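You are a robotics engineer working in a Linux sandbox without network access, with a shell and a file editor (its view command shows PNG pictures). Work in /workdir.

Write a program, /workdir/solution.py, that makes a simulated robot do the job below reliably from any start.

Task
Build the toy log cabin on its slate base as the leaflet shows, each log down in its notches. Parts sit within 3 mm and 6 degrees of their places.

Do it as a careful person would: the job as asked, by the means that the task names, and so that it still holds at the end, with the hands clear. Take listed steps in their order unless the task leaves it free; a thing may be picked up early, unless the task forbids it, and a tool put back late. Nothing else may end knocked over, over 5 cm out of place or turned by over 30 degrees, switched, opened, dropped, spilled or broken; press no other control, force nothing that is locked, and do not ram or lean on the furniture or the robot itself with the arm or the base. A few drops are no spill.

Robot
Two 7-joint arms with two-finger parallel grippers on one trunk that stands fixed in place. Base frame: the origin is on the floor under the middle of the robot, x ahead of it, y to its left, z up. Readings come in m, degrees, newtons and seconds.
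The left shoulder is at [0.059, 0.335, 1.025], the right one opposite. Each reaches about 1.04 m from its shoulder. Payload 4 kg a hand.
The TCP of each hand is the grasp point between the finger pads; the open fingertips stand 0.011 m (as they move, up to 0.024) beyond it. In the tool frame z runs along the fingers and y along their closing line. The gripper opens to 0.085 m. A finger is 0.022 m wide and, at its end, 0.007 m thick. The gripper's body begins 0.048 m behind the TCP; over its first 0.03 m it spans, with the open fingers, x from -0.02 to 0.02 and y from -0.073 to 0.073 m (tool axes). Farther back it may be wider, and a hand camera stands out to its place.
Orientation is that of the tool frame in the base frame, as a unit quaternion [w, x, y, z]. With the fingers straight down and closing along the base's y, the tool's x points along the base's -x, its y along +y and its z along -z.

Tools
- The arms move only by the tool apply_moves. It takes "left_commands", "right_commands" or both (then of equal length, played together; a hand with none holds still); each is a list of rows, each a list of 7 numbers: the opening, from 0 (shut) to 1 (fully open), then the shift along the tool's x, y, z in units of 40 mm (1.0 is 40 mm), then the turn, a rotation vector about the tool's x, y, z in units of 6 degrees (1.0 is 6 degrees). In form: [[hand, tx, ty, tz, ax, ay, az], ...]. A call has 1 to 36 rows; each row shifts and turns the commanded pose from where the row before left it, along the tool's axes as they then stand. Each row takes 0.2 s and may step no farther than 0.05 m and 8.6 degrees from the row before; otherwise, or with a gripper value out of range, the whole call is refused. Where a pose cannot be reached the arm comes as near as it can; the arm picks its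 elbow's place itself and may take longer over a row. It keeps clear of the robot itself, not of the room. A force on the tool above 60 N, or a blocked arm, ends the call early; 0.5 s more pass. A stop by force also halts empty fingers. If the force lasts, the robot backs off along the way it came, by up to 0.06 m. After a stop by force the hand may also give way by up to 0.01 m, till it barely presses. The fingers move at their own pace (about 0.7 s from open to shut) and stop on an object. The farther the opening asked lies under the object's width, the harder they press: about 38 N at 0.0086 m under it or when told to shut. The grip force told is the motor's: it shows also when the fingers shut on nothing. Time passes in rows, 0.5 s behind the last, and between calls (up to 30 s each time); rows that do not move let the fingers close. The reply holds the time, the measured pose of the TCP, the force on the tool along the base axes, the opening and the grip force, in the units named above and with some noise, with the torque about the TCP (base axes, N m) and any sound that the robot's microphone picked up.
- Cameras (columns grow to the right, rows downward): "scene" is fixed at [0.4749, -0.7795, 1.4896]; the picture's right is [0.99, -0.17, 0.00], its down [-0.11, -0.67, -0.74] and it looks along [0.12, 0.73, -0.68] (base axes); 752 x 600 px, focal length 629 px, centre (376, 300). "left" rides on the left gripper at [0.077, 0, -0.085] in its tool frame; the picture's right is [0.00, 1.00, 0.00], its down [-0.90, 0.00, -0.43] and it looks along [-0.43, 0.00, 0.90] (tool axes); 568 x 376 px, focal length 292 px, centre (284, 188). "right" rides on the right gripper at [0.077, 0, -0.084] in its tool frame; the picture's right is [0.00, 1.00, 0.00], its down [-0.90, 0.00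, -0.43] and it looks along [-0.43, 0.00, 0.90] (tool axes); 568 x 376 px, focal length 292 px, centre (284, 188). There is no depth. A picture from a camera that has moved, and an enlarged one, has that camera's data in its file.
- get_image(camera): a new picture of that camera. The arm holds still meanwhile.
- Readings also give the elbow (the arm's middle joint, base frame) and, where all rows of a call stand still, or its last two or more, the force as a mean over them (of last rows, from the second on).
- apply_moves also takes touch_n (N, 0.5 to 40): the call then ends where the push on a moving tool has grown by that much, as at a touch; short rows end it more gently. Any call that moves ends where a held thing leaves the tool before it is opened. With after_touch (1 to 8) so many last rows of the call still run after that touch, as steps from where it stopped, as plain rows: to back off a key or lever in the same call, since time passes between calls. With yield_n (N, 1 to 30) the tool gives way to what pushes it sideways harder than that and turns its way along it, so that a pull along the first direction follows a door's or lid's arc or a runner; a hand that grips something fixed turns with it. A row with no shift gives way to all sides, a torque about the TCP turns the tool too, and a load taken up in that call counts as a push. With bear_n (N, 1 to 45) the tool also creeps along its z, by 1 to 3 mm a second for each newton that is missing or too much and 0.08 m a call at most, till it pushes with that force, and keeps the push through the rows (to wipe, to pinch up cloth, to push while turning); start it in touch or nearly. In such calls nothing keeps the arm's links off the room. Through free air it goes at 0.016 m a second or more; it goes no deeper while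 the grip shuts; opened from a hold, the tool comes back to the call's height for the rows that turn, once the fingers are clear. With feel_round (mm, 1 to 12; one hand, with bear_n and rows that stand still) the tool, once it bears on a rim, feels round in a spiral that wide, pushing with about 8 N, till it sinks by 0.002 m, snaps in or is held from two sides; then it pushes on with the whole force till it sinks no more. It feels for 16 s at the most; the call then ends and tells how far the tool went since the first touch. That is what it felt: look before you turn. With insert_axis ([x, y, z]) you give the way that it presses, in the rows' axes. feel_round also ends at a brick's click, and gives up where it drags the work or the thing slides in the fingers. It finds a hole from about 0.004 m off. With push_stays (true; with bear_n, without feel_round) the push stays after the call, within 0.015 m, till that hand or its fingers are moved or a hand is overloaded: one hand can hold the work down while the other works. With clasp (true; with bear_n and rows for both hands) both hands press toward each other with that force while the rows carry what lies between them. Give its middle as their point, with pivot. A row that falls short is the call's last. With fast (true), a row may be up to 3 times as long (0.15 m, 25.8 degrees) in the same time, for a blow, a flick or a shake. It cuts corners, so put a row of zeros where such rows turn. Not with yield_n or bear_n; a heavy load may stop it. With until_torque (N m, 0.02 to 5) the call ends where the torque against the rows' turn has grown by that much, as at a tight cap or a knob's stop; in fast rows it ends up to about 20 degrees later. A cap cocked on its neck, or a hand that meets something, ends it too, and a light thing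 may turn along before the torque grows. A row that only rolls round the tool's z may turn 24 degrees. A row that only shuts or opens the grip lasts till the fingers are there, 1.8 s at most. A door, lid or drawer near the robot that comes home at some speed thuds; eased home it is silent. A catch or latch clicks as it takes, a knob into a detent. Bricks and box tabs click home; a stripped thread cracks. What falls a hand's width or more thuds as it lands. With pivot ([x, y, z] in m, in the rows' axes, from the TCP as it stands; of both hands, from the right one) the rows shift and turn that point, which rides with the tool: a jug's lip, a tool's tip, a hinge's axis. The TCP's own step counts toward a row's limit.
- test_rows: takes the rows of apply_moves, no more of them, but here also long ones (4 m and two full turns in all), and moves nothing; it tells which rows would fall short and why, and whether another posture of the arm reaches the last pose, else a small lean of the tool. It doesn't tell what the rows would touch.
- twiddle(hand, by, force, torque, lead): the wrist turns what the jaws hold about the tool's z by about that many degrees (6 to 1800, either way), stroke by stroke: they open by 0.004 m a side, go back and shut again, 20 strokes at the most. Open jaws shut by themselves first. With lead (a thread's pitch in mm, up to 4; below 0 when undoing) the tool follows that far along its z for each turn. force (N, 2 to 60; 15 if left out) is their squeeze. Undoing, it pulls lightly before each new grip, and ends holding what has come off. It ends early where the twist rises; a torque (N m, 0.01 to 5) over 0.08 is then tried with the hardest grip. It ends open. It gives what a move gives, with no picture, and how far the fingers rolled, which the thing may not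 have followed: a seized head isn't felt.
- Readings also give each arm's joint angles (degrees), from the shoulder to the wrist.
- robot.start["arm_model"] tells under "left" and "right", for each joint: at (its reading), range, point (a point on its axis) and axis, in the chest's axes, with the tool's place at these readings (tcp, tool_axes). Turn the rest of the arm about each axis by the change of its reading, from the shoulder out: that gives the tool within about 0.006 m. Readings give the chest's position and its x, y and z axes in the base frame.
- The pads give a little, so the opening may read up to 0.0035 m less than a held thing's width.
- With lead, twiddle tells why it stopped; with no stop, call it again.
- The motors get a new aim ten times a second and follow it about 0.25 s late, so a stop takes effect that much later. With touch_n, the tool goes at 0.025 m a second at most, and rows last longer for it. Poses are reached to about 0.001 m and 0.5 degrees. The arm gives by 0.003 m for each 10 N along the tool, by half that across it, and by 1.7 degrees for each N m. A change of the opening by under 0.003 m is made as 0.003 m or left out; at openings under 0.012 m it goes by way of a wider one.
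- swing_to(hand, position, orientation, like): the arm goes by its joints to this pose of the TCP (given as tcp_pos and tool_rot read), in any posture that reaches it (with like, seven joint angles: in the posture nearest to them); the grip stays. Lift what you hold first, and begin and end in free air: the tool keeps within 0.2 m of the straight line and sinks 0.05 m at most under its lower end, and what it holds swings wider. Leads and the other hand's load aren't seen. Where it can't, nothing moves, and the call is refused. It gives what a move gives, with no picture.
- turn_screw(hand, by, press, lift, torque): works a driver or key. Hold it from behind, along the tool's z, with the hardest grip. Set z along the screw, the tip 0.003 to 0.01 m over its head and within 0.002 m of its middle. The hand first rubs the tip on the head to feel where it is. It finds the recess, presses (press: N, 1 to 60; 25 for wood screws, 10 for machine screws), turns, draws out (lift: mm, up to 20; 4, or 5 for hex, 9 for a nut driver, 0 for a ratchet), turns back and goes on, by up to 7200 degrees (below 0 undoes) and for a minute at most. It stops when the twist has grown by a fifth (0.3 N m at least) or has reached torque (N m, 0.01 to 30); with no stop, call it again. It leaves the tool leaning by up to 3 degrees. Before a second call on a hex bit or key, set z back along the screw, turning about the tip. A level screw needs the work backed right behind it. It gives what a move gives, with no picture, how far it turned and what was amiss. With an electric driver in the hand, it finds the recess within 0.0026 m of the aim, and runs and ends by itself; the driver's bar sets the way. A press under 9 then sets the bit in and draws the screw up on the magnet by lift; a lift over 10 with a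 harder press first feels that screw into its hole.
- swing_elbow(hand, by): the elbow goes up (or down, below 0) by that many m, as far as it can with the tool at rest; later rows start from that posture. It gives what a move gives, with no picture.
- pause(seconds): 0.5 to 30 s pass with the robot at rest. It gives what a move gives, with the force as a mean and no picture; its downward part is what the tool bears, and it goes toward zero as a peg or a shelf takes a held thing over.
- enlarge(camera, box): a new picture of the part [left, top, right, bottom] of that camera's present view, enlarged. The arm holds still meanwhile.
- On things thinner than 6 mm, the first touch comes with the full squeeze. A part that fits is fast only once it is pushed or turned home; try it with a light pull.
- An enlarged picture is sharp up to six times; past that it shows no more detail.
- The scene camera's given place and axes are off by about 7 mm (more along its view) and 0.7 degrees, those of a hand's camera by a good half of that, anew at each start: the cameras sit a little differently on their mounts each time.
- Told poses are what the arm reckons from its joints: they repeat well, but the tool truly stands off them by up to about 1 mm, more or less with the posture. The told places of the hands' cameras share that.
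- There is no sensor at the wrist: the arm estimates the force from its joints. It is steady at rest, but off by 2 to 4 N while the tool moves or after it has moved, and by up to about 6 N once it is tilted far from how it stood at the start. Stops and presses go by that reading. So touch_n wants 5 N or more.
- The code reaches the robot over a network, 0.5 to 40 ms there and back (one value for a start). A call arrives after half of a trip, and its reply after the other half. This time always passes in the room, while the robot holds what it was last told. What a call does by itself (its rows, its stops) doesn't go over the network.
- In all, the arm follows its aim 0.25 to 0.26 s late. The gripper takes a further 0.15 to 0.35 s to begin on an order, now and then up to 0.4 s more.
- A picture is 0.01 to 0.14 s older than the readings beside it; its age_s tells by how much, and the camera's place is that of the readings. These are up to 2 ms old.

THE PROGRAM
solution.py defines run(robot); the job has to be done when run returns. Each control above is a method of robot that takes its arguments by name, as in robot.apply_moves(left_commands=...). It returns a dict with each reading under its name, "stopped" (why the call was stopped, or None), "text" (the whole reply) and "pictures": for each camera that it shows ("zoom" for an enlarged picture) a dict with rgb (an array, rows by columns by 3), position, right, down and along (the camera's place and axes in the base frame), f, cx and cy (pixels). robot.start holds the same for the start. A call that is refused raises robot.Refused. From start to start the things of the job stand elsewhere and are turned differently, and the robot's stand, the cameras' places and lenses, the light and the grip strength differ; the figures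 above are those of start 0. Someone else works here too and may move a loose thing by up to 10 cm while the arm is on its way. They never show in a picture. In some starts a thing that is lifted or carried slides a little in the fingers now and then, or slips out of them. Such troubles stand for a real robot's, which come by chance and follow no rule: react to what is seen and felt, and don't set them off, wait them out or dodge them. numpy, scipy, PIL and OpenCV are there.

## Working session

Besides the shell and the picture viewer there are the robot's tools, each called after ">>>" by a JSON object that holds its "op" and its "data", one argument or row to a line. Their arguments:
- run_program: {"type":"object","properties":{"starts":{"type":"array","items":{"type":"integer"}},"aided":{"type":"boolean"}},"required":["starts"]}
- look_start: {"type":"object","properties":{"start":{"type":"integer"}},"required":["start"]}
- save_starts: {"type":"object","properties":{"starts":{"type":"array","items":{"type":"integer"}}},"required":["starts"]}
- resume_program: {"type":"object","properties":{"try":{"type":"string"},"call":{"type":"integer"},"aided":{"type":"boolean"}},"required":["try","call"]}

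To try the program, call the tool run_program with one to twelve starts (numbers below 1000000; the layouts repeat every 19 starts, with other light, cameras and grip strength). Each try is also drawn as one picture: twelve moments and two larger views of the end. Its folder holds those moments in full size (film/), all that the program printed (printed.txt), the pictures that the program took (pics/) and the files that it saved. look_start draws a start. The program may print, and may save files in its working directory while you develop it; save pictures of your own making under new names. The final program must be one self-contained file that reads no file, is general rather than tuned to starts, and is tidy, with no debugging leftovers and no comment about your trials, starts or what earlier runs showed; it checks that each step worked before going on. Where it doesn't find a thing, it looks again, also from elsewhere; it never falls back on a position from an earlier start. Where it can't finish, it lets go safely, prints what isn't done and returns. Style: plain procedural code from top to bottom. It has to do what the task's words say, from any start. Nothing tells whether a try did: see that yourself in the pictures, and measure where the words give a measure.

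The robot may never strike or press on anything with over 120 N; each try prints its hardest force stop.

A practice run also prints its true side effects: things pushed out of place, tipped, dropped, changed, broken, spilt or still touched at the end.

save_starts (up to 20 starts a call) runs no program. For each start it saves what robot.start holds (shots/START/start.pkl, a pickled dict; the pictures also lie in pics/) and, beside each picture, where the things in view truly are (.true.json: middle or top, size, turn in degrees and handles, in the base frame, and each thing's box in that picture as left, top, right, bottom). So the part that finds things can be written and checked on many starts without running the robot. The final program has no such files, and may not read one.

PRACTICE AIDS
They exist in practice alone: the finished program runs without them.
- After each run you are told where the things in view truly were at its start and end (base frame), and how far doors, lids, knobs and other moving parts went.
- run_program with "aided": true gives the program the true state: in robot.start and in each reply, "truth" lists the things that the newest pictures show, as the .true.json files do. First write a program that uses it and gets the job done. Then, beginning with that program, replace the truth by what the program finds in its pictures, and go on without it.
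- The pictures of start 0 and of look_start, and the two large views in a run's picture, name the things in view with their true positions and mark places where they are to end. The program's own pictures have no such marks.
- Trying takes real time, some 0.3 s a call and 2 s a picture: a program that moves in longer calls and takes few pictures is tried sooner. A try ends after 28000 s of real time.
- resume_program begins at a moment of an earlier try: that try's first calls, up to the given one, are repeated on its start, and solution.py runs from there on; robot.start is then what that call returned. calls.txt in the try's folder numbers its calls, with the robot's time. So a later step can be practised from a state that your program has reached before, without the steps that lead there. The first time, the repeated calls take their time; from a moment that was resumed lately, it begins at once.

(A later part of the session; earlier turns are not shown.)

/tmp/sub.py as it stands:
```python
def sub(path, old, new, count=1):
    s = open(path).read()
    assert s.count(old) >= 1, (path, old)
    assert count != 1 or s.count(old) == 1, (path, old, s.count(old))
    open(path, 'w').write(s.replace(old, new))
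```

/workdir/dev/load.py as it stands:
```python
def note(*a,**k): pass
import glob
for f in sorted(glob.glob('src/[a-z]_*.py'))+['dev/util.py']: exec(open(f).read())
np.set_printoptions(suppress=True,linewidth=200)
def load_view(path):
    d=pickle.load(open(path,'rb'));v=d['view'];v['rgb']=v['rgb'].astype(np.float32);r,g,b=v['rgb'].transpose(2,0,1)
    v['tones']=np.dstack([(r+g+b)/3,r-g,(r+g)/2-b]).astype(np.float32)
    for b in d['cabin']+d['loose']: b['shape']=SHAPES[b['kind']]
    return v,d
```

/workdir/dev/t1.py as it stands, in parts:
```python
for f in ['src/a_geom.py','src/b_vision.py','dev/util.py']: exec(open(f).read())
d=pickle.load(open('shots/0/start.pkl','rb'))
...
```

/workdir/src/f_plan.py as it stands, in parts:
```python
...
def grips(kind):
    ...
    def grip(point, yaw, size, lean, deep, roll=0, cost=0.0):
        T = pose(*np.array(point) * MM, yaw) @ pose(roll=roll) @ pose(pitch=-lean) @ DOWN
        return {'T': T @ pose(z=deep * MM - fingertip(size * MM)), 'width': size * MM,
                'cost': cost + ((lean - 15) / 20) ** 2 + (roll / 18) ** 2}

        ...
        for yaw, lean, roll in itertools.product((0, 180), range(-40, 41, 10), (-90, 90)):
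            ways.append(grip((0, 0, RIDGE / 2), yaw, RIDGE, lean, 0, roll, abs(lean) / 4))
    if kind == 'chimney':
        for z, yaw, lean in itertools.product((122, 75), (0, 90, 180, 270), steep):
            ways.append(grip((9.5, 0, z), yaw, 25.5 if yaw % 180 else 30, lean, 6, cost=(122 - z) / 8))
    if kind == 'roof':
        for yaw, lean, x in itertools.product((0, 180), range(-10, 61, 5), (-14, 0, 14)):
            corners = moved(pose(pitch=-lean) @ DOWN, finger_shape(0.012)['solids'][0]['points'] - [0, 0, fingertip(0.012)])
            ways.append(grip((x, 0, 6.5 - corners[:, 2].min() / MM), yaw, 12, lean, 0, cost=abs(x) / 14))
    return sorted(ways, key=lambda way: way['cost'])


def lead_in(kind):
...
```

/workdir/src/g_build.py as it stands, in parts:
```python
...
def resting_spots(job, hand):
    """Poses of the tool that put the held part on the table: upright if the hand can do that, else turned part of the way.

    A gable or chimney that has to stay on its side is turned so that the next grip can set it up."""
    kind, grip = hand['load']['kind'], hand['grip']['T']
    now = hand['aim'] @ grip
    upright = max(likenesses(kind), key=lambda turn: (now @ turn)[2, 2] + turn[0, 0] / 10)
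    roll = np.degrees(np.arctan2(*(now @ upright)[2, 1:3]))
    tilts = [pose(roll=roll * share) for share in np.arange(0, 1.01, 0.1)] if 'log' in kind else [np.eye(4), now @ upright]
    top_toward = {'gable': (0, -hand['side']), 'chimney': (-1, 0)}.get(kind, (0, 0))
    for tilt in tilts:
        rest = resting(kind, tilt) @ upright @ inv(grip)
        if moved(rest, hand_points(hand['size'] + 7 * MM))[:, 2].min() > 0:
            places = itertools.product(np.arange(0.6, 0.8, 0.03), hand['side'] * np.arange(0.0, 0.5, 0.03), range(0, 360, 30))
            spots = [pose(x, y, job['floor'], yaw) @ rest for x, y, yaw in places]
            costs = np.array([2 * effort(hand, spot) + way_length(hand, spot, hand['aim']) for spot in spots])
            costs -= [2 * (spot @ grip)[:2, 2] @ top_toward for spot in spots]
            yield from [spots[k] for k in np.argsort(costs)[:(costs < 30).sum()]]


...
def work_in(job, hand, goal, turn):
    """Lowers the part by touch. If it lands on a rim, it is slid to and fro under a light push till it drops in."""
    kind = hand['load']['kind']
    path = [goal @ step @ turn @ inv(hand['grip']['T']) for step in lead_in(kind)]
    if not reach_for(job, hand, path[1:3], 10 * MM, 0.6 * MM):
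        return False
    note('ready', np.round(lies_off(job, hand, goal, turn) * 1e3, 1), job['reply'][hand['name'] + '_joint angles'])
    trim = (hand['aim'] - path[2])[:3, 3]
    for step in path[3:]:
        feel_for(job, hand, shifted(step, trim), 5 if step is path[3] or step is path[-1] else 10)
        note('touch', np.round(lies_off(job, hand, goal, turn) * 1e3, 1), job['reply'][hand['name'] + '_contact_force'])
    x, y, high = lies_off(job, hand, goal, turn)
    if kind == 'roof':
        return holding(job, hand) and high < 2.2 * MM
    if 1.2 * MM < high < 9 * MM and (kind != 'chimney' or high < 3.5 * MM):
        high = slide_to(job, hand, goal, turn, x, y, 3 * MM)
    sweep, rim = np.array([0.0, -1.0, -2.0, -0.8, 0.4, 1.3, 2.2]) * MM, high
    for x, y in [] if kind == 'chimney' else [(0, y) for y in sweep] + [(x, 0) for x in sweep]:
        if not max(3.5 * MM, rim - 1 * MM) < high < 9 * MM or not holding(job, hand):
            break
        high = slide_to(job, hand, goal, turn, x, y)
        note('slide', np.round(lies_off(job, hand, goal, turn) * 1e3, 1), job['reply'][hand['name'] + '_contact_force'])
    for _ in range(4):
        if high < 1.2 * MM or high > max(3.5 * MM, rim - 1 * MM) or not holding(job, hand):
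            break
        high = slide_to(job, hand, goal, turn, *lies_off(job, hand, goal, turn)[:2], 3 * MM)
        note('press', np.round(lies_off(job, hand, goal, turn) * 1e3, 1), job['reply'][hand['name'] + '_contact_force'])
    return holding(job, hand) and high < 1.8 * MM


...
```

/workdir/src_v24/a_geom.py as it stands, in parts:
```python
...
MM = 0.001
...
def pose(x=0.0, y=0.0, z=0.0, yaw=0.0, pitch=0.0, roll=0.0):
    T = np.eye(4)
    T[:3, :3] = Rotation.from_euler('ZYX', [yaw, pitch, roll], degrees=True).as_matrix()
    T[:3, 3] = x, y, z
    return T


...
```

```bash
cd /workdir; cat src/e_survey.py; for r in 1 5 6; do tail -30 runs/031_start$r/notes.txt | cut -c1-200; echo; done
```

```text
# ---------------------------------------------------------------- keeping track of the parts

KIT = {'long log': 4, 'short log': 4, 'stub log': 4, 'roof': 2, 'gable': 2, 'chimney': 1}
ALLOWED_SHIFT, ALLOWED_TURN = 3 * MM, 6.0


def missing(job):
    have = [body['kind'] for body in standing(job) + [hand['load'] for hand in job['hands'] if hand['load']]]
    return {kind: count - have.count(kind) for kind, count in KIT.items() if count > have.count(kind)}


def astray(job, part):
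    """Whether a loose part lies otherwise than flat on the table."""
    T, kind = where_is(part), part['kind']
    level = max((T @ turn)[2, 2] for turn in likenesses(kind)) > np.cos(np.radians(5))
    return not level or T[2, 3] > job['floor'] + resting(kind)[2, 3] + 3 * MM


def loose_leeway(job, part, size):
    return spread(size, size, size, 4, 2, size) if astray(job, part) else spread(size, size, 0.7, 0, 0, size)


def build_in(job, slot, part):
    """Counts the part as built in. From now on its pose is kept in the base's frame."""
    base = job['cabin'][0]
    seat = inv(where_is(base)) @ where_is(part)
    places = [slot['T'] @ turn for turn in likenesses(part['kind'])]
    part['place'] = min(places, key=lambda place: np.linalg.norm(offset(place, seat)[3:]))
    part['chain'], slot['part'] = [base['chain'][0], link(seat)], part
    job['cabin'], job['loose'] = job['cabin'] + [part], without(job['loose'], part)


def take_out(job, slot):
    """Counts the slot's part as a loose one again."""
    part, slot['part'] = slot['part'], None
    part['chain'] = [link(where_is(part))]
    job['cabin'], job['loose'] = without(job['cabin'], part), job['loose'] + [part]


def in_the_way(job, slot, bodies):
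    """Whether any of the bodies lies in this place or just over it."""
    points = moved(where_is(job['cabin'][0]) @ slot['T'], SHAPES[slot['kind']]['edges'][:, :3])
    return gap(np.vstack([points + [0, 0, z * MM] for z in (2, 8, 16, 28)]), bodies, 1 * MM) <= 0


def misfit(part):
    """How far a built-in part is from its place, as a share of what is allowed."""
    error = offset(part['place'], part['chain'][1]['T'])
    return max(np.linalg.norm(error[:3]) / ALLOWED_SHIFT, np.degrees(np.linalg.norm(error[3:])) / ALLOWED_TURN)


def in_play(job, leeway=spread(1, 1, 0.4, 0.4, 0.4, 0.8)):
    """The built-in parts as free links, for they can slide and turn a little in their notches."""
    seats = [(part['chain'][1], part['place']) for part in job['cabin'][1:]]
    return [(seat, place @ nudge(offset(place, seat['T']) * [1, 1, 0, 0, 0, 1]), leeway) for seat, place in seats]


def register(job, view, earlier=None):
    """Finds where the hand truly is, and how the built-in parts lie. Near an earlier view the arm is off in the same way."""
    tool = view['chain'][0]
    if earlier:
        tool['T'] = view['told'] @ inv(earlier['told']) @ earlier['chain'][0]['T']
    anchor = (tool, tool['T'], spread(1.5, 1.5, 1.5, 0.15, 0.15, 0.15) * (0.4 if earlier else 1))
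    fit([view], standing(job), standing(job), [anchor], (9, 5))
    fit([view], standing(job), standing(job), [anchor] + in_play(job), (6, 3, 2))


# ---------------------------------------------------------------- surveying the table

VIEW_LEEWAY = spread(0.7, 0.7, 0.7, 0.06, 0.06, 0.06)
MOST_KNOCKS = 2


def take_turn(job, hand):
    """Only one hand is over the table at a time."""
    if job['working'] is not hand:
        travel(job, job['working'], parking(job['working']))
    job['working'] = hand


def hands_in_turn(job):
    return sorted(job['hands'], key=lambda hand: hand is not job['working'])


def look_from(job, hand, goals, most=4):
    """Pictures from those of these poses of the tool that are within reach and clear of everything."""
    views = []
    for goal in goals:
        clear = gap(moved(goal, hand_points(FULL_OPENING)), standing(job), 25 * MM) >= 25 * MM
        if len(views) < most and clear and strain(hand, goal) < 12 and job['knocks'] < MOST_KNOCKS:
            take_turn(job, hand)
            travel(job, hand, goal)
            hand['opening'] = FULL_OPENING
            views.append(take_view(job, hand))
        elif len(views) < most: note('SKIP view', clear, strain(hand, goal), bearing(hand, goal).round(2))  # note
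    return views


def overview(job, hand, shift=0.0):
    """Pictures straight down on the hand's half of the table."""
    spots = [[x + shift, hand['side'] * (y + shift), 1.1] for x, y in ((0.58, 0.12), (0.77, 0.12), (0.77, 0.38), (0.58, 0.38))]
    return look_from(job, hand, [viewpoint(hand, spot, 0.0) for spot in spots])


def views_of_cabin(job):
    """Slanting pictures of the cabin from both ends."""
    height = max(where_is(body)[2, 3] for body in job['cabin'])
    middle, views = (where_is(job['cabin'][0])[:3, 3] + [0, 0, height]) * [1, 1, 0.5], []
    for hand in hands_in_turn(job):
        side = hand['side']
        views += look_from(job, hand, [viewpoint(hand, middle, 0.27, (25, -side * 15), side * 60),
                                       viewpoint(hand, middle, 0.27, (20, -side * 20), -side * 90)])
    return views


def views_of_spot(job, spot):
    """Closer pictures of one spot, from the robot's side of it."""
    hand, outward = job['hands'][int(spot[1] < 0)], max(0, spot[0] - 0.72) * 150
    ways = itertools.product((0.24, 0.3), (35 + outward, 20 + outward), (-22, 0, 22))
    goals = [viewpoint(hand, spot, distance, lean) for distance, *lean in ways]
    return look_from(job, hand, sorted(goals, key=lambda goal: max(strain(hand, goal), 0.3)), 3)


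def adjust(job, views, reaches, mounts=()):
    """Fits all known things and the views to each other, and the cameras' mounts if they are given."""
    base = job['cabin'][0]
    free = [(view['chain'][0], view['told'], VIEW_LEEWAY) for view in views] + list(mounts) + in_play(job)
    free.append((base['chain'][0], where_is(base), spread(4, 4, 4, 0, 0, 1.5)))
    free += [(part['chain'][0], where_is(part), loose_leeway(job, part, 2)) for part in job['loose']]
    fingers = [view['riders'][0] for view in views] if mounts else []
    fit(views, standing(job), standing(job) + fingers, free, reaches)
    job['floor'] = where_is(base)[2, 3] - SLATE * MM


def doubtful(job, views, body, least):
    """Whether the pictures show enough of the body's place, and the body not in it."""
    share, count = support(showing(views, body, 4), standing(job), body)
    return count > 40 and share < least


def find_base(job, views):
    """Finds the base, which takes along what is built on it."""
    for view in views:
        sort_colours(view)
    floor = job['floor'] or table_height(views)
    found = detect(views, evidence(views, floor), floor, [], 'base', 1, 0.35 if job['cabin'] else 0.55)
    for base in found:
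        job['cabin'] = job['cabin'] or [base]
        job['cabin'][0]['chain'][0]['T'] = where_is(base)
    return bool(found)


def find_parts(job, views, mounts=()):
    """Keeps the loose parts that are still where they were, and finds the others that lie flat on the table."""
    adjust(job, views, (8, 4), mounts)
    job['loose'] = [part for part in job['loose'] if not doubtful(job, views, part, telling_share(part['kind']) - 0.03)]
    for _ in range(2):
        for view in views:
            sort_colours(view, standing(job))
        maps = evidence(views, job['floor'])
        for kind, count in missing(job).items():
            job['loose'] += detect(views, maps, job['floor'], standing(job), kind, count, telling_share(kind))
        adjust(job, views, (3,), mounts)
        if not missing(job):
            break
    for part in job['loose']:
        proves_rolled(showing(views, part, 4), without(standing(job), part), part)
    note('survey', missing(job), round(job['floor'], 4))


def find_leaflet(job, views):
    """The leaflet makes the largest patch behind the base that isn't table, and stands on that patch's near edge."""
    for view in views:
        sort_colours(view, standing(job))
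    seen, (x, y) = colours_at(views, job['floor']), where_is(job['cabin'][0])[:2, 3]
    other = (seen != HIDDEN).sum(0) > 3 * (seen == PLAIN).sum(0)
    other &= (GRID_X > x + 0.1) & (np.abs(GRID_Y - y) < 0.4)[:, None]
    labels = label(binary_opening(other, iterations=3))[0]
    rows, columns = np.nonzero(labels == 1 + np.bincount(labels.ravel(), minlength=2)[1:].argmax())
    if len(rows) < 1000:
        return []
    patch = np.c_[GRID_X[columns], GRID_Y[rows], np.full(len(rows), job['floor'])]
    frames = [pose(yaw=yaw) for yaw in range(-30, 31)]
    frames = [T @ pose(x=np.percentile(moved(inv(T), patch)[:, 0], 1)) for T in frames]
    edge = min(frames, key=lambda T: moved(inv(T), patch)[:, 0].mean())
    depth, along, _ = moved(inv(edge), patch).T
    return [make_body('leaflet', edge @ pose(0, np.percentile(along[depth < 15 * MM], [1, 99]).mean(), job['floor']))]


def find_stray(job, views, kind):
    """Looks for one more part of this kind, which may be half hidden, rolled, tilted or on top of other things."""
    for _ in range(2):
        for view in views:
            sort_colours(view, standing(job), kind)
        best = [make_body(kind, T) for T in stray_poses(views, job['floor'], standing(job), kind, 6)]
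        seats = [where_is(job['cabin'][0]) @ slot['T'] for slot in job['slots'] if slot['kind'] == kind and not slot['part']]
        guesses = best + [make_body(kind, T) for T in seats[:1]]
        shares = [tumble_to_fit(showing(views[::-1], body, 4), standing(job), body) for body in guesses]
        shares = [share - overlaps(body, standing(job)) for share, body in zip(shares, guesses)]
        if not guesses:
            break
        body = guesses[np.argmax(shares)]
        closer = views_of_spot(job, moved(where_is(body), body['shape']['points']).mean(0))
        for view in closer:
            register(job, view)
        views += closer
        share = tumble_to_fit(closer, standing(job), body)
        note('STRAY', kind, np.round(shares, 2), '%.2f' % share, fmt(offset(np.eye(4), where_is(body))), views=views, job=job, extra_body=body)
        if share > telling_share(kind) - 0.05 and not overlaps(body, standing(job)):
            job['loose'].append(body)
            return True
    return False


def find_strays(job, views):
    for kind in missing(job):
        while kind in missing(job) and find_stray(job, views, kind):
            pass


def first_survey(job):
    """Finds the base and the parts, and with them how the cameras sit on the hands."""
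    views = []
    for shift in (0.0, 0.04, -0.04):
        for hand in job['hands']:
            views += overview(job, hand, shift)
            calibrate_on_fingers(hand, views[-3:-1])
        if find_base(job, views):
            break
    else:
        return False
    views += views_of_cabin(job)
    find_parts(job, views, [(hand['mount'], hand['told'], MOUNT_LEEWAY) for hand in job['hands']])
    job['free out to'] = max(moved(where_is(job['cabin'][0]), SHAPES['base']['points'])[:, 0])
    job['leaflet'] = find_leaflet(job, views)
    note('leaflet', *[fmt(offset(np.eye(4), where_is(body))) for body in job['leaflet']], fmt(offset(np.eye(4), where_is(job['cabin'][0]))))
    note('mounts', *[fmt(offset(hand['told'], hand['mount']['T'])) for hand in job['hands']])
    find_strays(job, views)
    if missing(job):
        survey(job)
    return True


def check_cabin(job, views):
    """Takes the topmost parts that are not in their places off the count. Those under them are held by their notches."""
    adjust(job, views, (7, 4, 2))
    filled = [slot for slot in job['slots'] if slot['part']]
    for slot in filled: note('check', slot['name'], fmt(offset(slot['part']['place'], slot['part']['chain'][1]['T'])), '%.2f %d' % support(showing(views, slot['part'], 4), standing(job), slot['part']), quiet=True)  # note
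    for slot in [slot for k, slot in enumerate(filled) if not in_the_way(job, slot, [other['part'] for other in filled[k + 1:]])]:
        if doubtful(job, views, slot['part'], 0.5) or misfit(slot['part']) > 0.95:
            note('AMISS', slot['name'], fmt(offset(slot['part']['place'], slot['part']['chain'][1]['T'])), views=views, job=job)
            take_out(job, slot)


def survey(job):
    """Looks the cabin and the whole table over again, and from other places if a part is still missing."""
    for shift in (0.0, 0.035, -0.035):
        views = [view for hand in hands_in_turn(job) for view in overview(job, hand, shift)]
        if doubtful(job, views, job['cabin'][0], 0.5):
            note('MOVED base')
            find_base(job, views)
        views += views_of_cabin(job)
        check_cabin(job, views)
        find_parts(job, views)
        find_strays(job, views)
        if not missing(job):
            break
1070 ~check upper right stub log [0.2 -0.0 0.0 0.0 -0.0 -0.2] 0.76 86 
1070 ~check upper left short log [0.1 -0.1 -0.1 -0.0 0.0 -0.4] 0.64 108 
1070 ~check upper right short log [0.1 0.6 -0.1 -0.0 0.0 -0.0] 0.90 126 
1070 ~check top back long log [-0.0 -0.3 -0.0 0.0 -0.1 -0.3] 0.94 86 
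1070 ~check top front long log [-0.1 0.2 -0.1 0.0 -0.2 -0.4] 0.95 438 
1070 ~check left gable [-0.4 -0.2 -0.1 -0.1 0.0 -0.2] 0.91 613 
1070 ~check right gable [-0.2 -0.5 -0.0 0.0 0.0 0.2] 0.86 651 
1070 ~check stone chimney [0.2 0.9 0.2 0.0 0.1 -0.2] 0.91 590 
1070 ~check back roof [-0.3 -0.3 0.6 0.0 0.1 -0.2] 0.91 1594 
1070 survey {} 0.7398 
1070 ~STATE front roof call 530
1070 PLAN front roof 
1083 ~final lower back long log seen [0.4 0.3 0.2 0.0 -0.1 0.1] true [ 0.9  0.4 -0. ] (-99.0, 0) 
1083 ~final lower left stub log seen [-0.1 0.2 0.0 -0.0 -0.0 -0.1] true [-0.1  0.2  0. ] (-99.0, 0) 
1083 ~final lower right stub log seen [-0.7 0.1 0.1 -0.0 0.0 -0.3] true [-0.6  0.  -0. ] (-99.0, 0) 
1083 ~final lower left short log seen [0.7 0.1 0.1 -0.0 -0.0 -0.0] true [0.8 0.1 0. ] (-9.0, 0) 
1083 ~final lower right short log seen [-0.4 0.4 0.1 0.0 -0.0 -0.3] true [ 0.7 -0.5 -0. ] (-9.0, 0) 
1083 ~final upper back long log seen [-0.1 -0.2 0.1 0.0 0.0 -0.4] true [-0.1  0.2 -0. ] (-99.0, 0) 
1083 ~final upper left stub log seen [-0.7 -0.1 0.0 -0.0 -0.1 -0.2] true [-0.1  0.2  0. ] (-99.0, 0) 
1083 ~final upper right stub log seen [-0.2 0.1 0.0 -0.0 0.0 -0.4] true [ 0.4  0.2 -0. ] (-98.0, 0) 
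1083 ~final upper left short log seen [-0.1 -0.0 -0.1 0.0 0.0 -0.5] true [0.8 0.1 0. ] (-9.0, 0) 
1083 ~final upper right short log seen [-0.1 -0.6 -0.1 0.0 -0.0 -0.0] true [-0.3 -0.6 -0. ] (-9.0, 0) 
1083 ~final top back long log seen [0.0 0.3 -0.0 -0.0 0.1 -0.3] true [-0.1  0.2 -0. ] (-99.0, 0) 
1083 ~final top front long log seen [-0.1 0.2 -0.1 0.0 -0.2 -0.4] true [-0.3  0.1  0. ] (-99.0, 0) 
1083 ~final left gable seen [0.4 0.2 -0.1 0.1 -0.0 -0.2] true [ 0.8  0.1 -0.5] (-9.0, 0) 
1083 ~final right gable seen [0.2 0.6 -0.0 -0.0 -0.0 0.2] true [ 0.6  0.5 -0.5] (171.0, 0) 
1083 ~final stone chimney seen [0.2 0.9 0.2 0.1 0.0 -0.2] true [ 0.2  1.4 -0.1] (-99.0, 0) 
1083 ~final back roof seen [0.3 0.3 0.6 -0.0 -0.1 -0.2] true [] [] 
1083 ~final front roof seen None true [] [] 
1083 END cpu 145 

1176 ~check upper right stub log [0.4 0.2 -0.1 0.0 0.0 1.4] 0.73 78 
1176 ~check upper left short log [0.3 0.9 0.3 -0.0 -0.0 -0.4] 0.62 127 
1176 ~check upper right short log [0.0 -0.3 0.1 -0.0 0.0 -0.2] 0.80 119 
1176 ~check top back long log [-0.5 -0.2 0.0 -0.0 -0.1 -0.4] 0.84 43 
1176 ~check top front long log [0.0 0.3 -0.2 0.1 -0.3 -0.4] 0.89 421 
1176 ~check left gable [-0.3 -0.1 0.1 -0.3 0.0 0.3] 0.85 650 
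1176 ~check right gable [-1.4 0.4 0.1 0.2 0.1 0.1] 0.84 656 
1176 ~check stone chimney [0.8 1.2 0.2 0.2 -0.0 -0.8] 0.85 494 
1176 ~check back roof [-0.5 -0.7 0.4 0.3 -0.2 -0.6] 0.92 1593 
1176 survey {} 0.7397 
1176 ~STATE front roof call 587
1176 PLAN front roof 
1190 ~final lower back long log seen [-0.3 2.8 -0.0 0.0 -0.2 1.7] true [ 0.   0.4 -0. ] (-93.0, 0) 
1190 ~final lower left stub log seen [-0.1 0.9 -0.0 -0.0 -0.0 0.3] true [0.9 0.5 0. ] (-92.0, 0) 
1190 ~final lower right stub log seen [-0.5 0.3 0.1 0.0 0.0 -0.4] true [-0.   0.1 -0. ] (-93.0, 0) 
1190 ~final lower left short log seen [0.1 0.7 0.4 -0.0 -0.0 0.6] true [0.5 0.1 0. ] (-2.0, 0) 
1190 ~final lower right short log seen [-0.5 0.3 0.1 0.0 -0.1 -0.3] true [ 0.2 -0.  -0. ] (177.0, 0) 
1190 ~final upper back long log seen [-0.7 1.1 0.3 -0.0 -0.1 0.4] true [ 0.   0.4 -0. ] (-93.0, 0) 
1190 ~final upper left stub log seen [-0.3 0.6 0.0 -0.0 -0.2 0.2] true [-0.1  0.5  0. ] (-92.0, 0) 
1190 ~final upper right stub log seen [-0.5 -0.3 -0.1 -0.0 -0.0 1.8] true [-0.   1.1 -0. ] (-93.0, 0) 
1190 ~final upper left short log seen [0.3 1.0 0.3 -0.0 -0.0 -0.4] true [0.5 0.1 0. ] (177.0, 180) 
1190 ~final upper right short log seen [0.0 -0.3 0.1 -0.0 0.1 -0.2] true [ 0.2 -0.  -0. ] (177.0, 0) 
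1190 ~final top back long log seen [-0.5 -0.2 0.0 -0.0 -0.1 -0.4] true [ 0.   0.4 -0. ] (-93.0, 0) 
1190 ~final top front long log seen [0.0 0.3 -0.2 0.1 -0.3 -0.4] true [-0.1  0.3  0. ] (-93.0, 0) 
1190 ~final left gable seen [0.3 0.1 0.1 0.3 -0.0 0.3] true [ 0.5  0.1 -0.5] (178.0, 0) 
1190 ~final right gable seen [-1.4 0.4 0.0 0.2 0.1 0.1] true [-0.8 -0.1 -0.5] (-3.0, 0) 
1190 ~final stone chimney seen [0.8 1.3 0.2 0.2 -0.0 -0.8] true [ 0.4  0.8 -0.1] (-93.0, 0) 
1190 ~final back roof seen [-0.5 -0.7 0.4 0.3 -0.2 -0.6] true [] [] 
1190 ~final front roof seen None true [] [] 
1190 END cpu 174 

 771 ~check upper right stub log [1.0 -0.6 0.1 0.0 -0.1 0.6] 0.68 79 
 771 ~check upper left short log [0.1 -0.9 0.1 -0.0 0.2 0.3] 0.62 108 
 771 ~check upper right short log [-0.3 -0.6 -0.2 -0.0 0.1 0.1] 0.88 121 
 771 ~check top back long log [-0.3 1.0 -0.2 0.0 -0.0 0.2] 0.89 123 
 771 ~check top front long log [0.2 -0.1 -0.0 -0.0 0.3 0.2] 0.92 423 
 771 ~check left gable [0.7 0.7 0.0 0.4 -0.0 -0.2] 0.88 618 
 771 ~check right gable [0.5 0.7 -0.1 0.5 -0.1 -0.4] 0.82 634 
 771 ~check stone chimney [0.0 1.0 0.0 0.2 0.0 0.1] 0.92 636 
 771 ~check back roof [-0.6 0.3 0.7 -0.0 0.3 -0.0] 0.89 1594 
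 771 survey {} 0.7409 
 771 ~STATE front roof call 406
 771 PLAN front roof 
 783 ~final lower back long log seen [0.2 0.6 0.1 0.0 -0.1 -0.0] true [-0.  -0.1 -0. ] (-101.0, 0) 
 783 ~final lower left stub log seen [0.4 0.7 0.0 -0.0 0.0 -0.3] true [0.1 0.6 0. ] (-101.0, 0) 
 783 ~final lower right stub log seen [0.4 0.4 0.0 -0.0 0.1 0.2] true [-0.3 -0.2  0. ] (-101.0, 0) 
 783 ~final lower left short log seen [0.4 0.9 0.4 0.0 0.1 0.3] true [ 0.3  0.6 -0. ] (-11.0, 0) 
 783 ~final lower right short log seen [-0.3 0.5 -0.1 0.0 -0.1 0.2] true [-0.3 -0.   0. ] (-11.0, 0) 
 783 ~final upper back long log seen [0.0 0.5 0.0 -0.0 -0.0 -0.1] true [-0.  -0.1 -0. ] (-101.0, 0) 
 783 ~final upper left stub log seen [-0.1 0.3 0.0 -0.0 -0.0 -1.3] true [0.1 0.6 0. ] (-102.0, 0) 
 783 ~final upper right stub log seen [-0.9 0.6 0.1 -0.0 0.1 1.0] true [-1.2 -0.4  0. ] (-101.0, 0) 
 783 ~final upper left short log seen [-0.2 0.9 0.1 -0.0 -0.2 0.3] true [-0.7  0.4 -0. ] (-11.0, 0) 
 783 ~final upper right short log seen [0.3 0.5 -0.2 0.0 -0.1 0.1] true [-0.5  1.   0. ] (-11.0, 0) 
 783 ~final top back long log seen [-0.3 1.0 -0.1 0.0 -0.0 0.2] true [-0.  -0.1 -0. ] (-101.0, 0) 
 783 ~final top front long log seen [-0.2 0.1 -0.0 0.0 -0.3 0.2] true [-0.6  0.1  0. ] (-101.0, 0) 
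 783 ~final left gable seen [0.7 0.7 0.0 0.4 -0.0 -0.2] true [ 0.3  0.6 -0.5] (-12.0, 0) 
 783 ~final right gable seen [0.4 0.8 -0.1 0.6 -0.1 -0.4] true [-0.3 -0.  -0.5] (-12.0, 0) 
 783 ~final stone chimney seen [0.0 1.0 0.0 0.2 0.0 0.1] true [ 0.1  0.1 -0.1] (-101.0, 0) 
 783 ~final back roof seen [0.6 -0.4 0.7 0.0 -0.3 -0.0] true [] [] 
 783 ~final front roof seen None true [] [] 
 783 END cpu 104 
```

View /workdir/runs/031_start1/film.png

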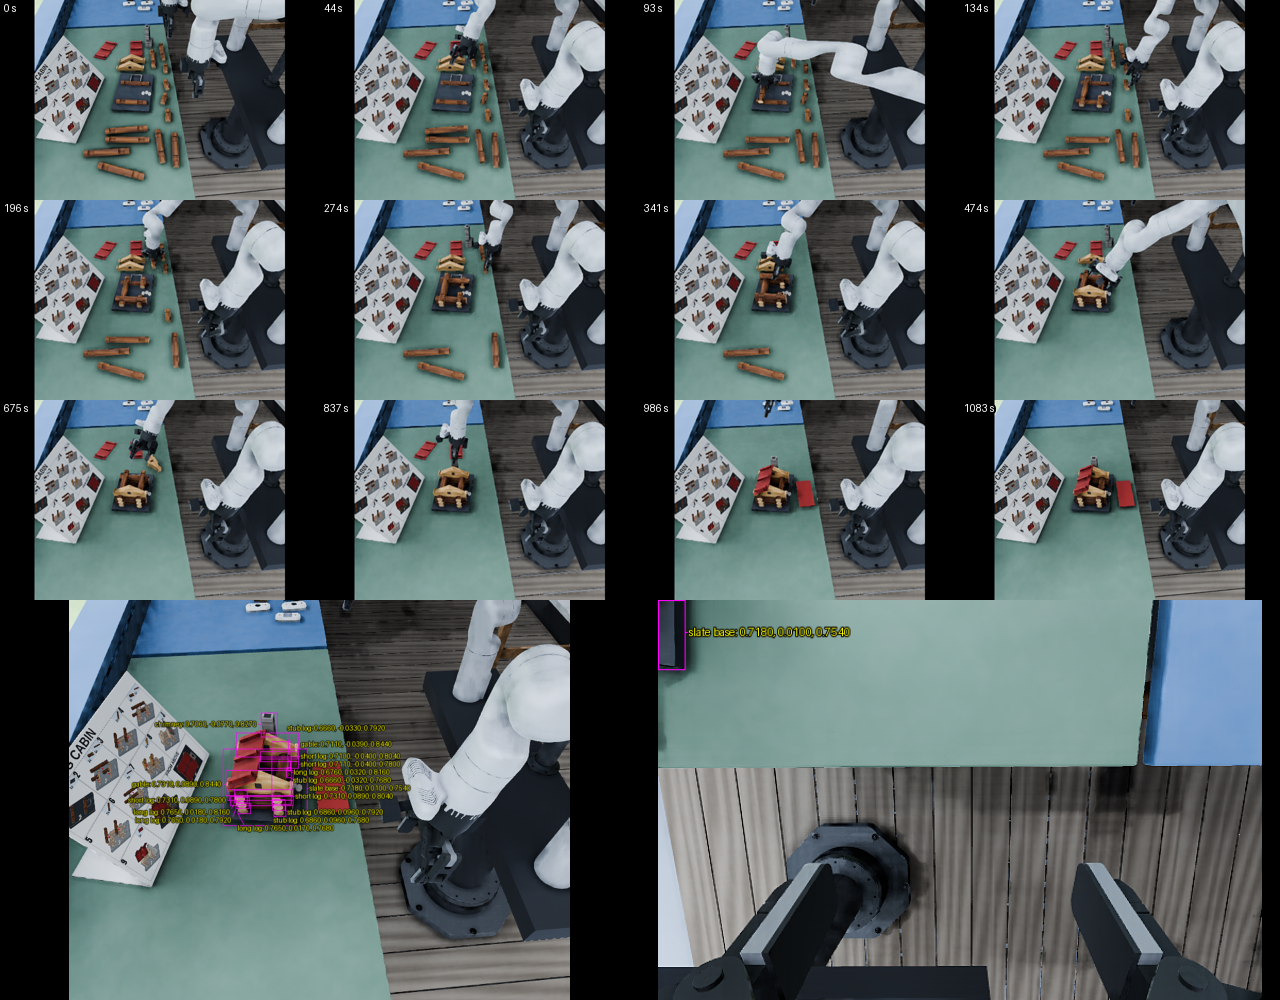

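```bash
cd /workdir; cat src/c_motion.py; grep -n "STRAY roof" runs/031_start5/notes.txt; ls runs/031_start5/film
```

```text
# ---------------------------------------------------------------- moving the arms
#
# A bearing describes the tool by its place, the lean of its fingers from straight down (toward x and y) and
# its spin, which is zero with the camera on the far side.

DOWN = pose(roll=180)


def tool_pose(b):
    return nudge(np.r_[b[:3], np.radians([b[4], -b[3], 0])]) @ pose(yaw=b[5]) @ DOWN


def bearing(hand, T):
    """The spin is counted the way round that the wrist can turn."""
    z = T[:3, 2]
    flat = np.hypot(z[0], z[1])
    lean = z[:2] / max(flat, 1e-9) * np.degrees(np.arctan2(flat, -z[2]))
    spin = -heading(inv(tool_pose([0, 0, 0, *lean, 0])) @ T)
    return np.r_[T[:3, 3], lean, hand['side'] * ((hand['side'] * spin + 215) % 360 - 215)]


def reading(job, hand):
    w, x, y, z = job['reply'][hand['name'] + '_tool_rot']
    return nudge(np.r_[job['reply'][hand['name'] + '_tcp_pos'], Rotation.from_quat([x, y, z, w]).as_rotvec()])


def width(job, hand):
    return job['reply'][hand['name'] + '_gripper_width']


def holding(job, hand):
    return abs(width(job, hand) - hand['size']) < 4.5 * MM


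def make_hand(job, name):
    start, model = job['reply'], job['reply']['arm_model'][name]
    joints, chest = np.array(model['point']), np.array(start['chest axes'])
    hand = {'name': name, 'side': 1 if name == 'left' else -1, 'opening': FULL_OPENING, 'load': None,
            'shoulder': start['chest position'] + joints[1] @ chest, 'wrist': np.linalg.norm(joints[5] - model['tcp']),
            'upper arm': np.linalg.norm(joints[3] - joints[1]), 'forearm': np.linalg.norm(joints[5] - joints[3])}
    hand['aim'] = reading(job, hand)
    hand['told'] = inv(hand['aim']) @ camera_pose(start['pictures'][name])
    hand['mount'] = link(hand['told'])
    return hand


def strain(hand, T):
    """How awkward this pose of the tool is for the arm: 0 if it is easy, infinite if it is out of reach."""
    upper, fore = hand['upper arm'], hand['forearm']
    reach = T[:3, 3] - hand['wrist'] * T[:3, 2] - hand['shoulder']
    length = np.linalg.norm(reach)
    spare = upper + fore - length
    if spare < 6 * MM or length < 0.3 or T[2, 2] > -0.45:
        return np.inf
    out = reach / length
    down = out * out[2] - [0, 0, 1]
    cosine = (fore ** 2 + length ** 2 - upper ** 2) / (2 * fore * length)
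    forearm = out * cosine + down / np.linalg.norm(down) * np.sqrt(1 - cosine ** 2)
    bend = np.degrees(np.arccos(forearm @ T[:3, 2])) * np.sign((T[:3, 2] - forearm) @ (down - out) + 0.3)
    spin = hand['side'] * bearing(hand, T)[5]
    if bend > 105 or not -165 < spin < 130:
        return np.inf
    excess = [3.5 * (1 - spare / 0.035), (0.38 - length) / 0.04, min(1.2 * (1 - bend / 25), 1.5), abs(spin + 15) / 50 - 2,
              -hand['side'] * T[1, 3] / 0.12]
    return float((np.maximum(excess, 0) ** 2).sum())


def between(hand, A, B, step, turn=8.0):
    """Evenly spaced poses from A (left out) to B."""
    a, b = bearing(hand, A), bearing(hand, B)
    change = b - a
    count = max(np.linalg.norm(change[:3]) / step, (np.linalg.norm(change[3:5]) + abs(change[5])) / turn)
    count = max(1, int(np.ceil(count - 1e-6)))
    return [tool_pose(a + change * (k + 1) / count) for k in range(count)]


def nearest_along(path, T):
    """The pose on this path that is nearest to T."""
    weights, options = np.array([1, 1, 1, 0.1, 0.1, 0.1]), [(np.inf, T)]
    for A, B in zip(path, path[1:]):
        row, there = offset(A, B) * weights, offset(A, T) * weights
        share = np.clip(row @ there / max(row @ row, 1e-12), 0, 1)
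        options.append((np.linalg.norm(there - share * row), A @ nudge(share * offset(A, B))))
    return min(options, key=lambda option: option[0])[1]


def follow(job, hand, goals, step=0.04, still=0, **options):
    """Takes the tool through these poses. Returns why it was stopped, or None.

    Rows count from the commanded pose, which is kept as the hand's aim."""
    path = [hand['aim']]
    for goal in goals:
        path += between(hand, path[-1], goal, step)
    path += path[-1:] * still
    for first in range(0, len(path) - 1, 36):
        stretch = path[first:first + 37]
        changes = np.array([offset(A, B) for A, B in zip(stretch, stretch[1:])])
        rows = np.c_[np.full(len(changes), hand['opening'] / FULL_OPENING), changes[:, :3] / 0.04, np.degrees(changes[:, 3:]) / 6]
        job['reply'] = job['robot'].apply_moves(**{hand['name'] + '_commands': rows.tolist()}, **options)
        hand['aim'] = stretch[-1]
        if job['reply']['stopped']:
            note('stopped', job['reply']['stopped'], quiet='as was asked' in job['reply']['stopped'])
            hand['aim'] = nearest_along(stretch, reading(job, hand))
            break
    return job['reply']['stopped']


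def reach_for(job, hand, goals, step=0.04, within=3 * MM):
    """A move through free air that ends at rest. If it ends off the goal, that is made good unless something is in the way."""
    for _ in range(3):
        if follow(job, hand, goals, step, still=2):
            job['knocks'] += not hand['load'] or holding(job, hand)
            return False
        now, goal = reading(job, hand), goals[-1]
        miss = now[:3, 3] - goal[:3, 3]
        if close(goal, now, within, 1.2):
            hand['aim'] = shifted(goal, miss / 2)
            return True
        if np.linalg.norm(job['reply'][hand['name'] + '_contact_force']) > 14:
            note('blocked way', fmt(offset(goal, now)), job['reply'][hand['name'] + '_contact_force'])
            return False
        note('short', fmt(offset(goal, now)), job['reply'][hand['name'] + '_joint angles'], quiet=close(goal, now, 3 * MM, 1.2))
        hand['aim'], goals = shifted(goal, miss * 0.8) if close(goal, now, 15 * MM, 1.2) else now, [goal]
        if not close(goal, now, 15 * MM, 4):
            break
    return close(goal, now, 3 * MM, 1.2)


def feel_for(job, hand, goal, force):
    """A slow, straight move that ends at a touch. Tells how much of the way is left."""
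    way = goal[:3, 3] - hand['aim'][:3, 3]
    follow(job, hand, [goal], 5 * MM, touch_n=force)
    return (goal[:3, 3] - reading(job, hand)[:3, 3]) @ way / np.linalg.norm(way)


def parking(hand):
    return tool_pose([0.47, hand['side'] * 0.42, 1.03, 15, 0, 0])


def untwist(job, hand):
    """A wrist that has flipped over soon meets its stops, so the arm rises and swings back into its usual posture."""
    joints = job['reply'][hand['name'] + '_joint angles']
    if abs(joints[4]) < 100 or joints[5] > 0:
        return False
    note('UNTWIST', joints, bearing(hand, hand['aim']).round(2))
    (x, _, z), goal = hand['aim'][:3, 3], parking(hand)
    follow(job, hand, [shifted(hand['aim'], [0, 0, 0.05]), shifted(hand['aim'], [min(0, 0.62 - x), 0, max(0.05, 1.03 - z)])])
    job['reply'] = job['robot'].swing_to(hand=hand['name'], position=goal[:3, 3].tolist(), like=[0, 10, 0, 100, 0, 55, 20],
                                         orientation=np.roll(Rotation.from_matrix(goal[:3, :3]).as_quat(), 1).tolist())
    hand['aim'] = reading(job, hand)
    return True


def low_route(job, hand, goal, margin=15 * MM):
    """A way to the goal that keeps as low as the things on the table allow, and no farther out than at either end."""
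    points = hand_points(round(max(width(job, hand), hand['opening']), 3))
    if hand['load']:
        points = np.vstack([moved(hand['grip']['T'], hand['load']['shape']['edges'][::3, :3]), points])
    path = [hand['aim']] + between(hand, hand['aim'], goal, 13 * MM, 2.6)
    farthest = np.array([(moved(T, points) @ [1, 0, -0.4] + 0.4 * T[2, 3]).max() for T in path])
    limit = np.maximum(np.linspace(farthest[0], farthest[-1], len(path)), job['free out to'])
    path = [shifted(T, [min(0, allowed - x), 0, 0]) for T, allowed, x in zip(path, limit, farthest)]
    heights = []
    for T in path:
        cloud = moved(T, points)
        lift = max(0, job['floor'] + LOG_HEIGHT * MM + 8 * MM - cloud[:, 2].min())
        while gap(cloud + [0, 0, lift], standing(job), margin) < margin:
            lift += 6 * MM
        heights.append(T[2, 3] + lift)
    heights = np.array([max(heights[max(0, k - 3):k + 4]) for k in range(len(path))])
    heights = np.minimum(np.maximum.accumulate(heights), np.maximum.accumulate(heights[::-1])[::-1])
    path = [shifted(T, [0, 0, z - T[2, 3]]) for T, z in zip(path, heights)]
    rise = between(hand, hand['aim'], path[0], 20 * MM) + [path[0]]
    return rise + path[3:-1:3] + [path[-1]] + between(hand, path[-1], goal, 20 * MM)


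def travel(job, hand, goal):
    """Takes the hand to the goal over the things on the table, and tells whether it got there."""
    arrived = reach_for(job, hand, low_route(job, hand, goal), 0.045)
    if untwist(job, hand):
        return reach_for(job, hand, low_route(job, hand, goal), 0.045)
    return arrived


def standing(job):
    return job['cabin'] + job['loose'] + job['leaflet']


def set_fingers(job, hand, opening):
    hand['opening'] = min(opening, FULL_OPENING)
    return follow(job, hand, [], still=4)


def take_view(job, hand):
    """A picture from the hand's camera, which also shows the fingers and what they hold."""
    picture = job['robot'].get_image(camera=hand['name'])['pictures'][hand['name']]
    tool = link(camera_pose(picture) @ inv(hand['told']))
    riders = [{'shape': finger_shape(width(job, hand)), 'chain': [tool]}]
    if hand['load']:
        riders.append({'shape': hand['load']['shape'], 'chain': [tool, hand['grip']]})
    return dict(make_view(picture, [tool, hand['mount']], riders), told=tool['T'].copy(), reading=reading(job, hand))


def arm_error(view):
    """Takes a pose as the fitted view shows it into the arm's own reckoning, which is slightly off."""
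    return view['reading'] @ inv(view['chain'][0]['T'])


def viewpoint(hand, target, distance, lean=(25, 0), spin=0.0):
    """The tool's pose from which its camera looks at the target."""
    T = tool_pose([0, 0, 0, *lean, spin])
    return shifted(T, target - (T @ hand['told'] @ pose(z=distance))[:3, 3])
365:1036 STRAY roof [ 0.74  0.63  0.85 -0.34 -0.32 -0.67 -0.8 ] 0.83 [715.5 -83.6 822.5 70.3 -2.6 -3.7] #76
00_0s.png
01_44s.png
02_96s.png
03_144s.png
04_205s.png
05_292s.png
06_412s.png
07_575s.png
08_803s.png
09_949s.png
10_1112s.png
11_1190s.png
```

View /workdir/runs/031_start5/v076.jpg

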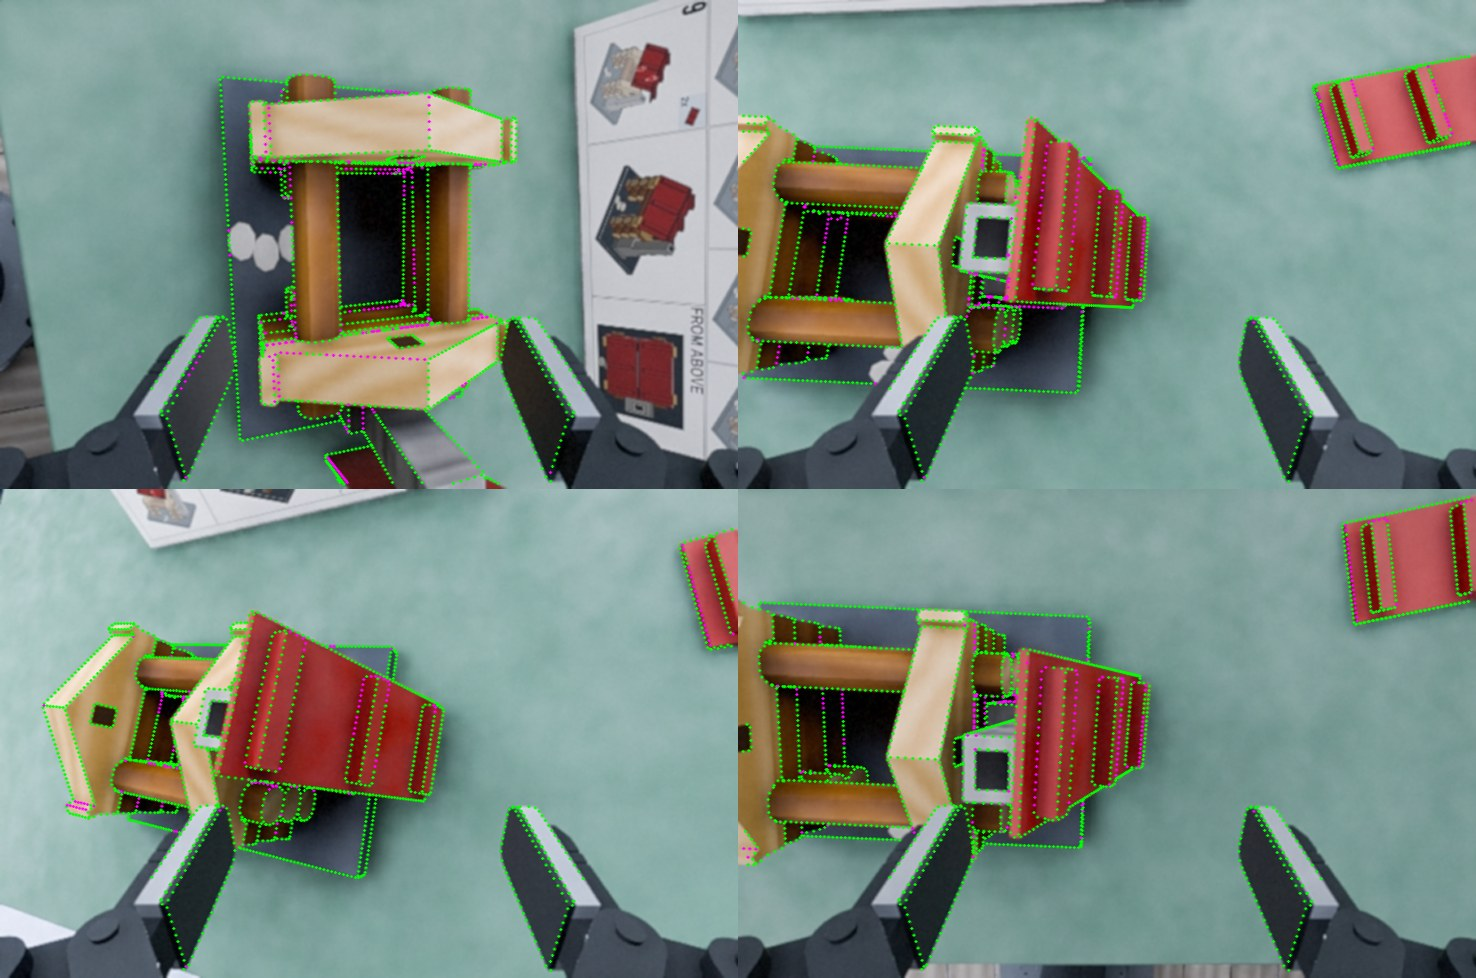

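```bash
cd /workdir; cat dev/resume.py; cat dev/x_after.py; cat dev/t34.py; cat dev/drop.sh; cat build.sh; grep -n "def resting" -A8 src/*.py | head -30; ls runs/031_start{1,5,6}/state* | tr '\n' ' '
```

```text
# usage: resume.py run call [body.py] -> solution.py that goes on from that state
import sys, base64, zlib, glob
blob=base64.b64encode(zlib.compress(open('runs/%s/state%04d.pkl'%(sys.argv[1],int(sys.argv[2])),'rb').read())).decode()
src=''.join(open(f).read() for f in sorted(glob.glob('src/[a-z]_*.py'))+['dev/z_dev.py'])
src+='\nimport base64,zlib\nJOB=pickle.loads(zlib.decompress(base64.b64decode(%r)))\n'%blob
src+='''
def go(job):
    build(job); finish(job); last_look(job['robot'])
def run(robot):
    job=JOB; job['robot']=Spy(robot); job['reply']=robot.start; NOTES['job']=job; NOTES['calls']=%d
    go(job)
    note('END', 'cpu %%.0f' %% time.process_time())
'''%int(sys.argv[2])
if len(sys.argv)>3: src+=open(sys.argv[3]).read()
compile(src,'s','exec'); open('solution.py','w').write(src)
def go(job):
    for hand in job['hands']:
        hand['aim'] = reading(job, hand); hand['load'] = None
    job['working'] = max(job['hands'], key=lambda h: -abs(h['aim'][1, 3]))
    survey(job)
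    if ONLY: return
    build(job); finish(job); last_look(job['robot'])
ONLY = True
exec(open('dev/load.py').read())
import sys,time
job=pickle.load(open(sys.argv[1],'rb'))
slot=next(s for s in job['slots'] if not s['part']); t=time.time()
p=next_move(job,slot); print(time.time()-t, slot['name'], p and (p['hand']['name'],p['cost'],p['note'],p['slot'] is not None, fmt(offset(np.eye(4),p['grip']))))
#!/bin/bash
# drop.sh seed most chances
cd /workdir; ./build.sh; (echo "SEED, MOST, CHANCE = $1, $2, $3"; cat dev/x_drop.py) >> solution.py
#!/bin/bash
cd /workdir
if [ "$1" = final ]; then
  cat src/[a-z]_*.py | grep -v -E '^\s*note\(|# note$' > solution.py
else
  cat src/[a-z]_*.py dev/z_dev.py > solution.py
fi
python3 -c "compile(open('solution.py').read(),'solution.py','exec')" && wc -l solution.py
src/d_find.py:80:def resting(kind, T=np.eye(4)):
src/d_find.py-81-    """The pose in which a part turned like this rests on a level floor, its middle over the origin."""
src/d_find.py-82-    points = moved(T, SHAPES[kind]['points'])
src/d_find.py-83-    low, high = points.min(0), points.max(0)
src/d_find.py-84-    return shifted(T, -np.r_[(low + high)[:2] / 2, low[2]])
src/d_find.py-85-
src/d_find.py-86-
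src/d_find.py-87-def likely_poses(maps, floor, kind, count):
src/d_find.py-88-    """Slides the part's level sections over the maps at every heading and returns the best poses."""
--
src/g_build.py:85:def resting_spots(job, hand):
src/g_build.py-86-    """Poses of the tool that put the held part on the table: upright if the hand can do that, else turned part of the way.
src/g_build.py-87-
src/g_build.py-88-    A gable or chimney that has to stay on its side is turned so that the next grip can set it up."""
src/g_build.py-89-    kind, grip = hand['load']['kind'], hand['grip']['T']
src/g_build.py-90-    now = hand['aim'] @ grip
src/g_build.py-91-    upright = max(likenesses(kind), key=lambda turn: (now @ turn)[2, 2] + turn[0, 0] / 10)
src/g_build.py-92-    roll = np.degrees(np.arctan2(*(now @ upright)[2, 1:3]))
src/g_build.py-93-    tilts = [pose(roll=roll * share) for share in np.arange(0, 1.01, 0.1)] if 'log' in kind else [np.eye(4), now @ upright]
runs/031_start1/state0027.pkl runs/031_start1/state0041.pkl runs/031_start1/state0055.pkl runs/031_start1/state0071.pkl runs/031_start1/state0090.pkl runs/031_start1/state0106.pkl runs/031_start1/state0124.pkl runs/031_start1/state0140.pkl runs/031_start1/state0155.pkl runs/031_start1/state0172.pkl runs/031_start1/state0187.pkl runs/031_start1/state0203.pkl runs/031_start1/state0217.pkl runs/031_start1/state0234.pkl runs/031_start1/state0267.pkl runs/031_start1/state0309.pkl runs/031_start1/state0345.pkl runs/031_start1/state0387.pkl runs/031_start1/state0401.pkl runs/031_start1/state0422.pkl runs/031_start1/state0438.pkl runs/031_start1/state0478.pkl runs/031_start1/state0504.pkl runs/031_start1/state0530.pkl runs/031_start5/state0027.pkl runs/031_start5/state0044.pkl runs/031_start5/state0060.pkl runs/031_start5/state0075.pkl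 runs/031_start5/state0092.pkl runs/031_start5/state0109.pkl runs/031_start5/state0126.pkl runs/031_start5/state0140.pkl runs/031_start5/state0155.pkl runs/031_start5/state0188.pkl runs/031_start5/state0203.pkl runs/031_start5/state0221.pkl runs/031_start5/state0241.pkl runs/031_start5/state0259.pkl runs/031_start5/state0300.pkl runs/031_start5/state0339.pkl runs/031_start5/state0375.pkl runs/031_start5/state0419.pkl runs/031_start5/state0435.pkl runs/031_start5/state0454.pkl runs/031_start5/state0477.pkl runs/031_start5/state0519.pkl runs/031_start5/state0535.pkl runs/031_start5/state0561.pkl runs/031_start5/state0587.pkl runs/031_start6/state0027.pkl runs/031_start6/state0043.pkl runs/031_start6/state0058.pkl runs/031_start6/state0072.pkl runs/031_start6/state0087.pkl runs/031_start6/state0102.pkl runs/031_start6/state0117.pkl runs/031_start6/state0131.pkl runs/031_start6/state0149.pkl runs/031_start6/state0164.pkl runs/031_start6/state0180.pkl runs/031_start6/state0201.pkl runs/031_start6/state0216.pkl runs/031_start6/state0230.pkl runs/031_start6/state0249.pkl runs/031_start6/state0272.pkl runs/031_start6/state0300.pkl runs/031_start6/state0339.pkl runs/031_start6/state0354.pkl runs/031_start6/state0380.pkl runs/031_start6/state0406.pkl 
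```

```bash
cd /workdir; cp -r src src_v25; python3 - <<'E'
exec(open('dev/sub.py').read())
sub('src/a_geom.py', """            ways.append(grip((x, 0, 6.5 - corners[:, 2].min() / MM), yaw, 12, lean, 0, cost=abs(x) / 14))
""", """            ways.append(grip((x, 0, 6.5 - corners[:, 2].min() / MM), yaw, 12, lean, 0, cost=abs(x) / 14))
        for side, (lean, roll) in itertools.product((-1, 1), ((0, 0), (30, 0), (55, 0), (60, 180), (50, 180), (40, 180))):
            ways.append(grip((0, side * 64, 2), -side * 90, 79, lean, 5, roll, 10 + (60 - lean) * roll / 360))
""")
sub('src/g_build.py', """    A gable or chimney that has to stay on its side is turned so that the next grip can set it up.\"\"\"""",
"""    A gable or chimney that has to stay on its side is turned so that the next grip can set it up.
    A roof panel that is held by its edges is stood on its far end, leaning so that it comes down with the ribs on top.\"\"\"""")
sub('src/g_build.py', """    top_toward = {""", """    if kind == 'roof':
        tilts = [pose(roll=side * angle) for angle in range(0, 81, 5) for side in (-1, 1)]
    top_toward = {""")
E
./build.sh; for s in 031_start1/state0530 031_start5/state0587 031_start6/state0406; do python3 dev/t34.py runs/$s.pkl; done
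```

```text
1681 solution.py
0.7292134761810303 front roof None
0.7565584182739258 front roof None
0.7455732822418213 front roof NoneTraceback (most recent call last):
  File "<stdin>", line 2, in <module>
  File "<string>", line 3, in sub
AssertionError: ('src/a_geom.py', '            ways.append(grip((x, 0, 6.5 - corners[:, 2].min() / MM), yaw, 12, lean, 0, cost=abs(x) / 14))\n')
```

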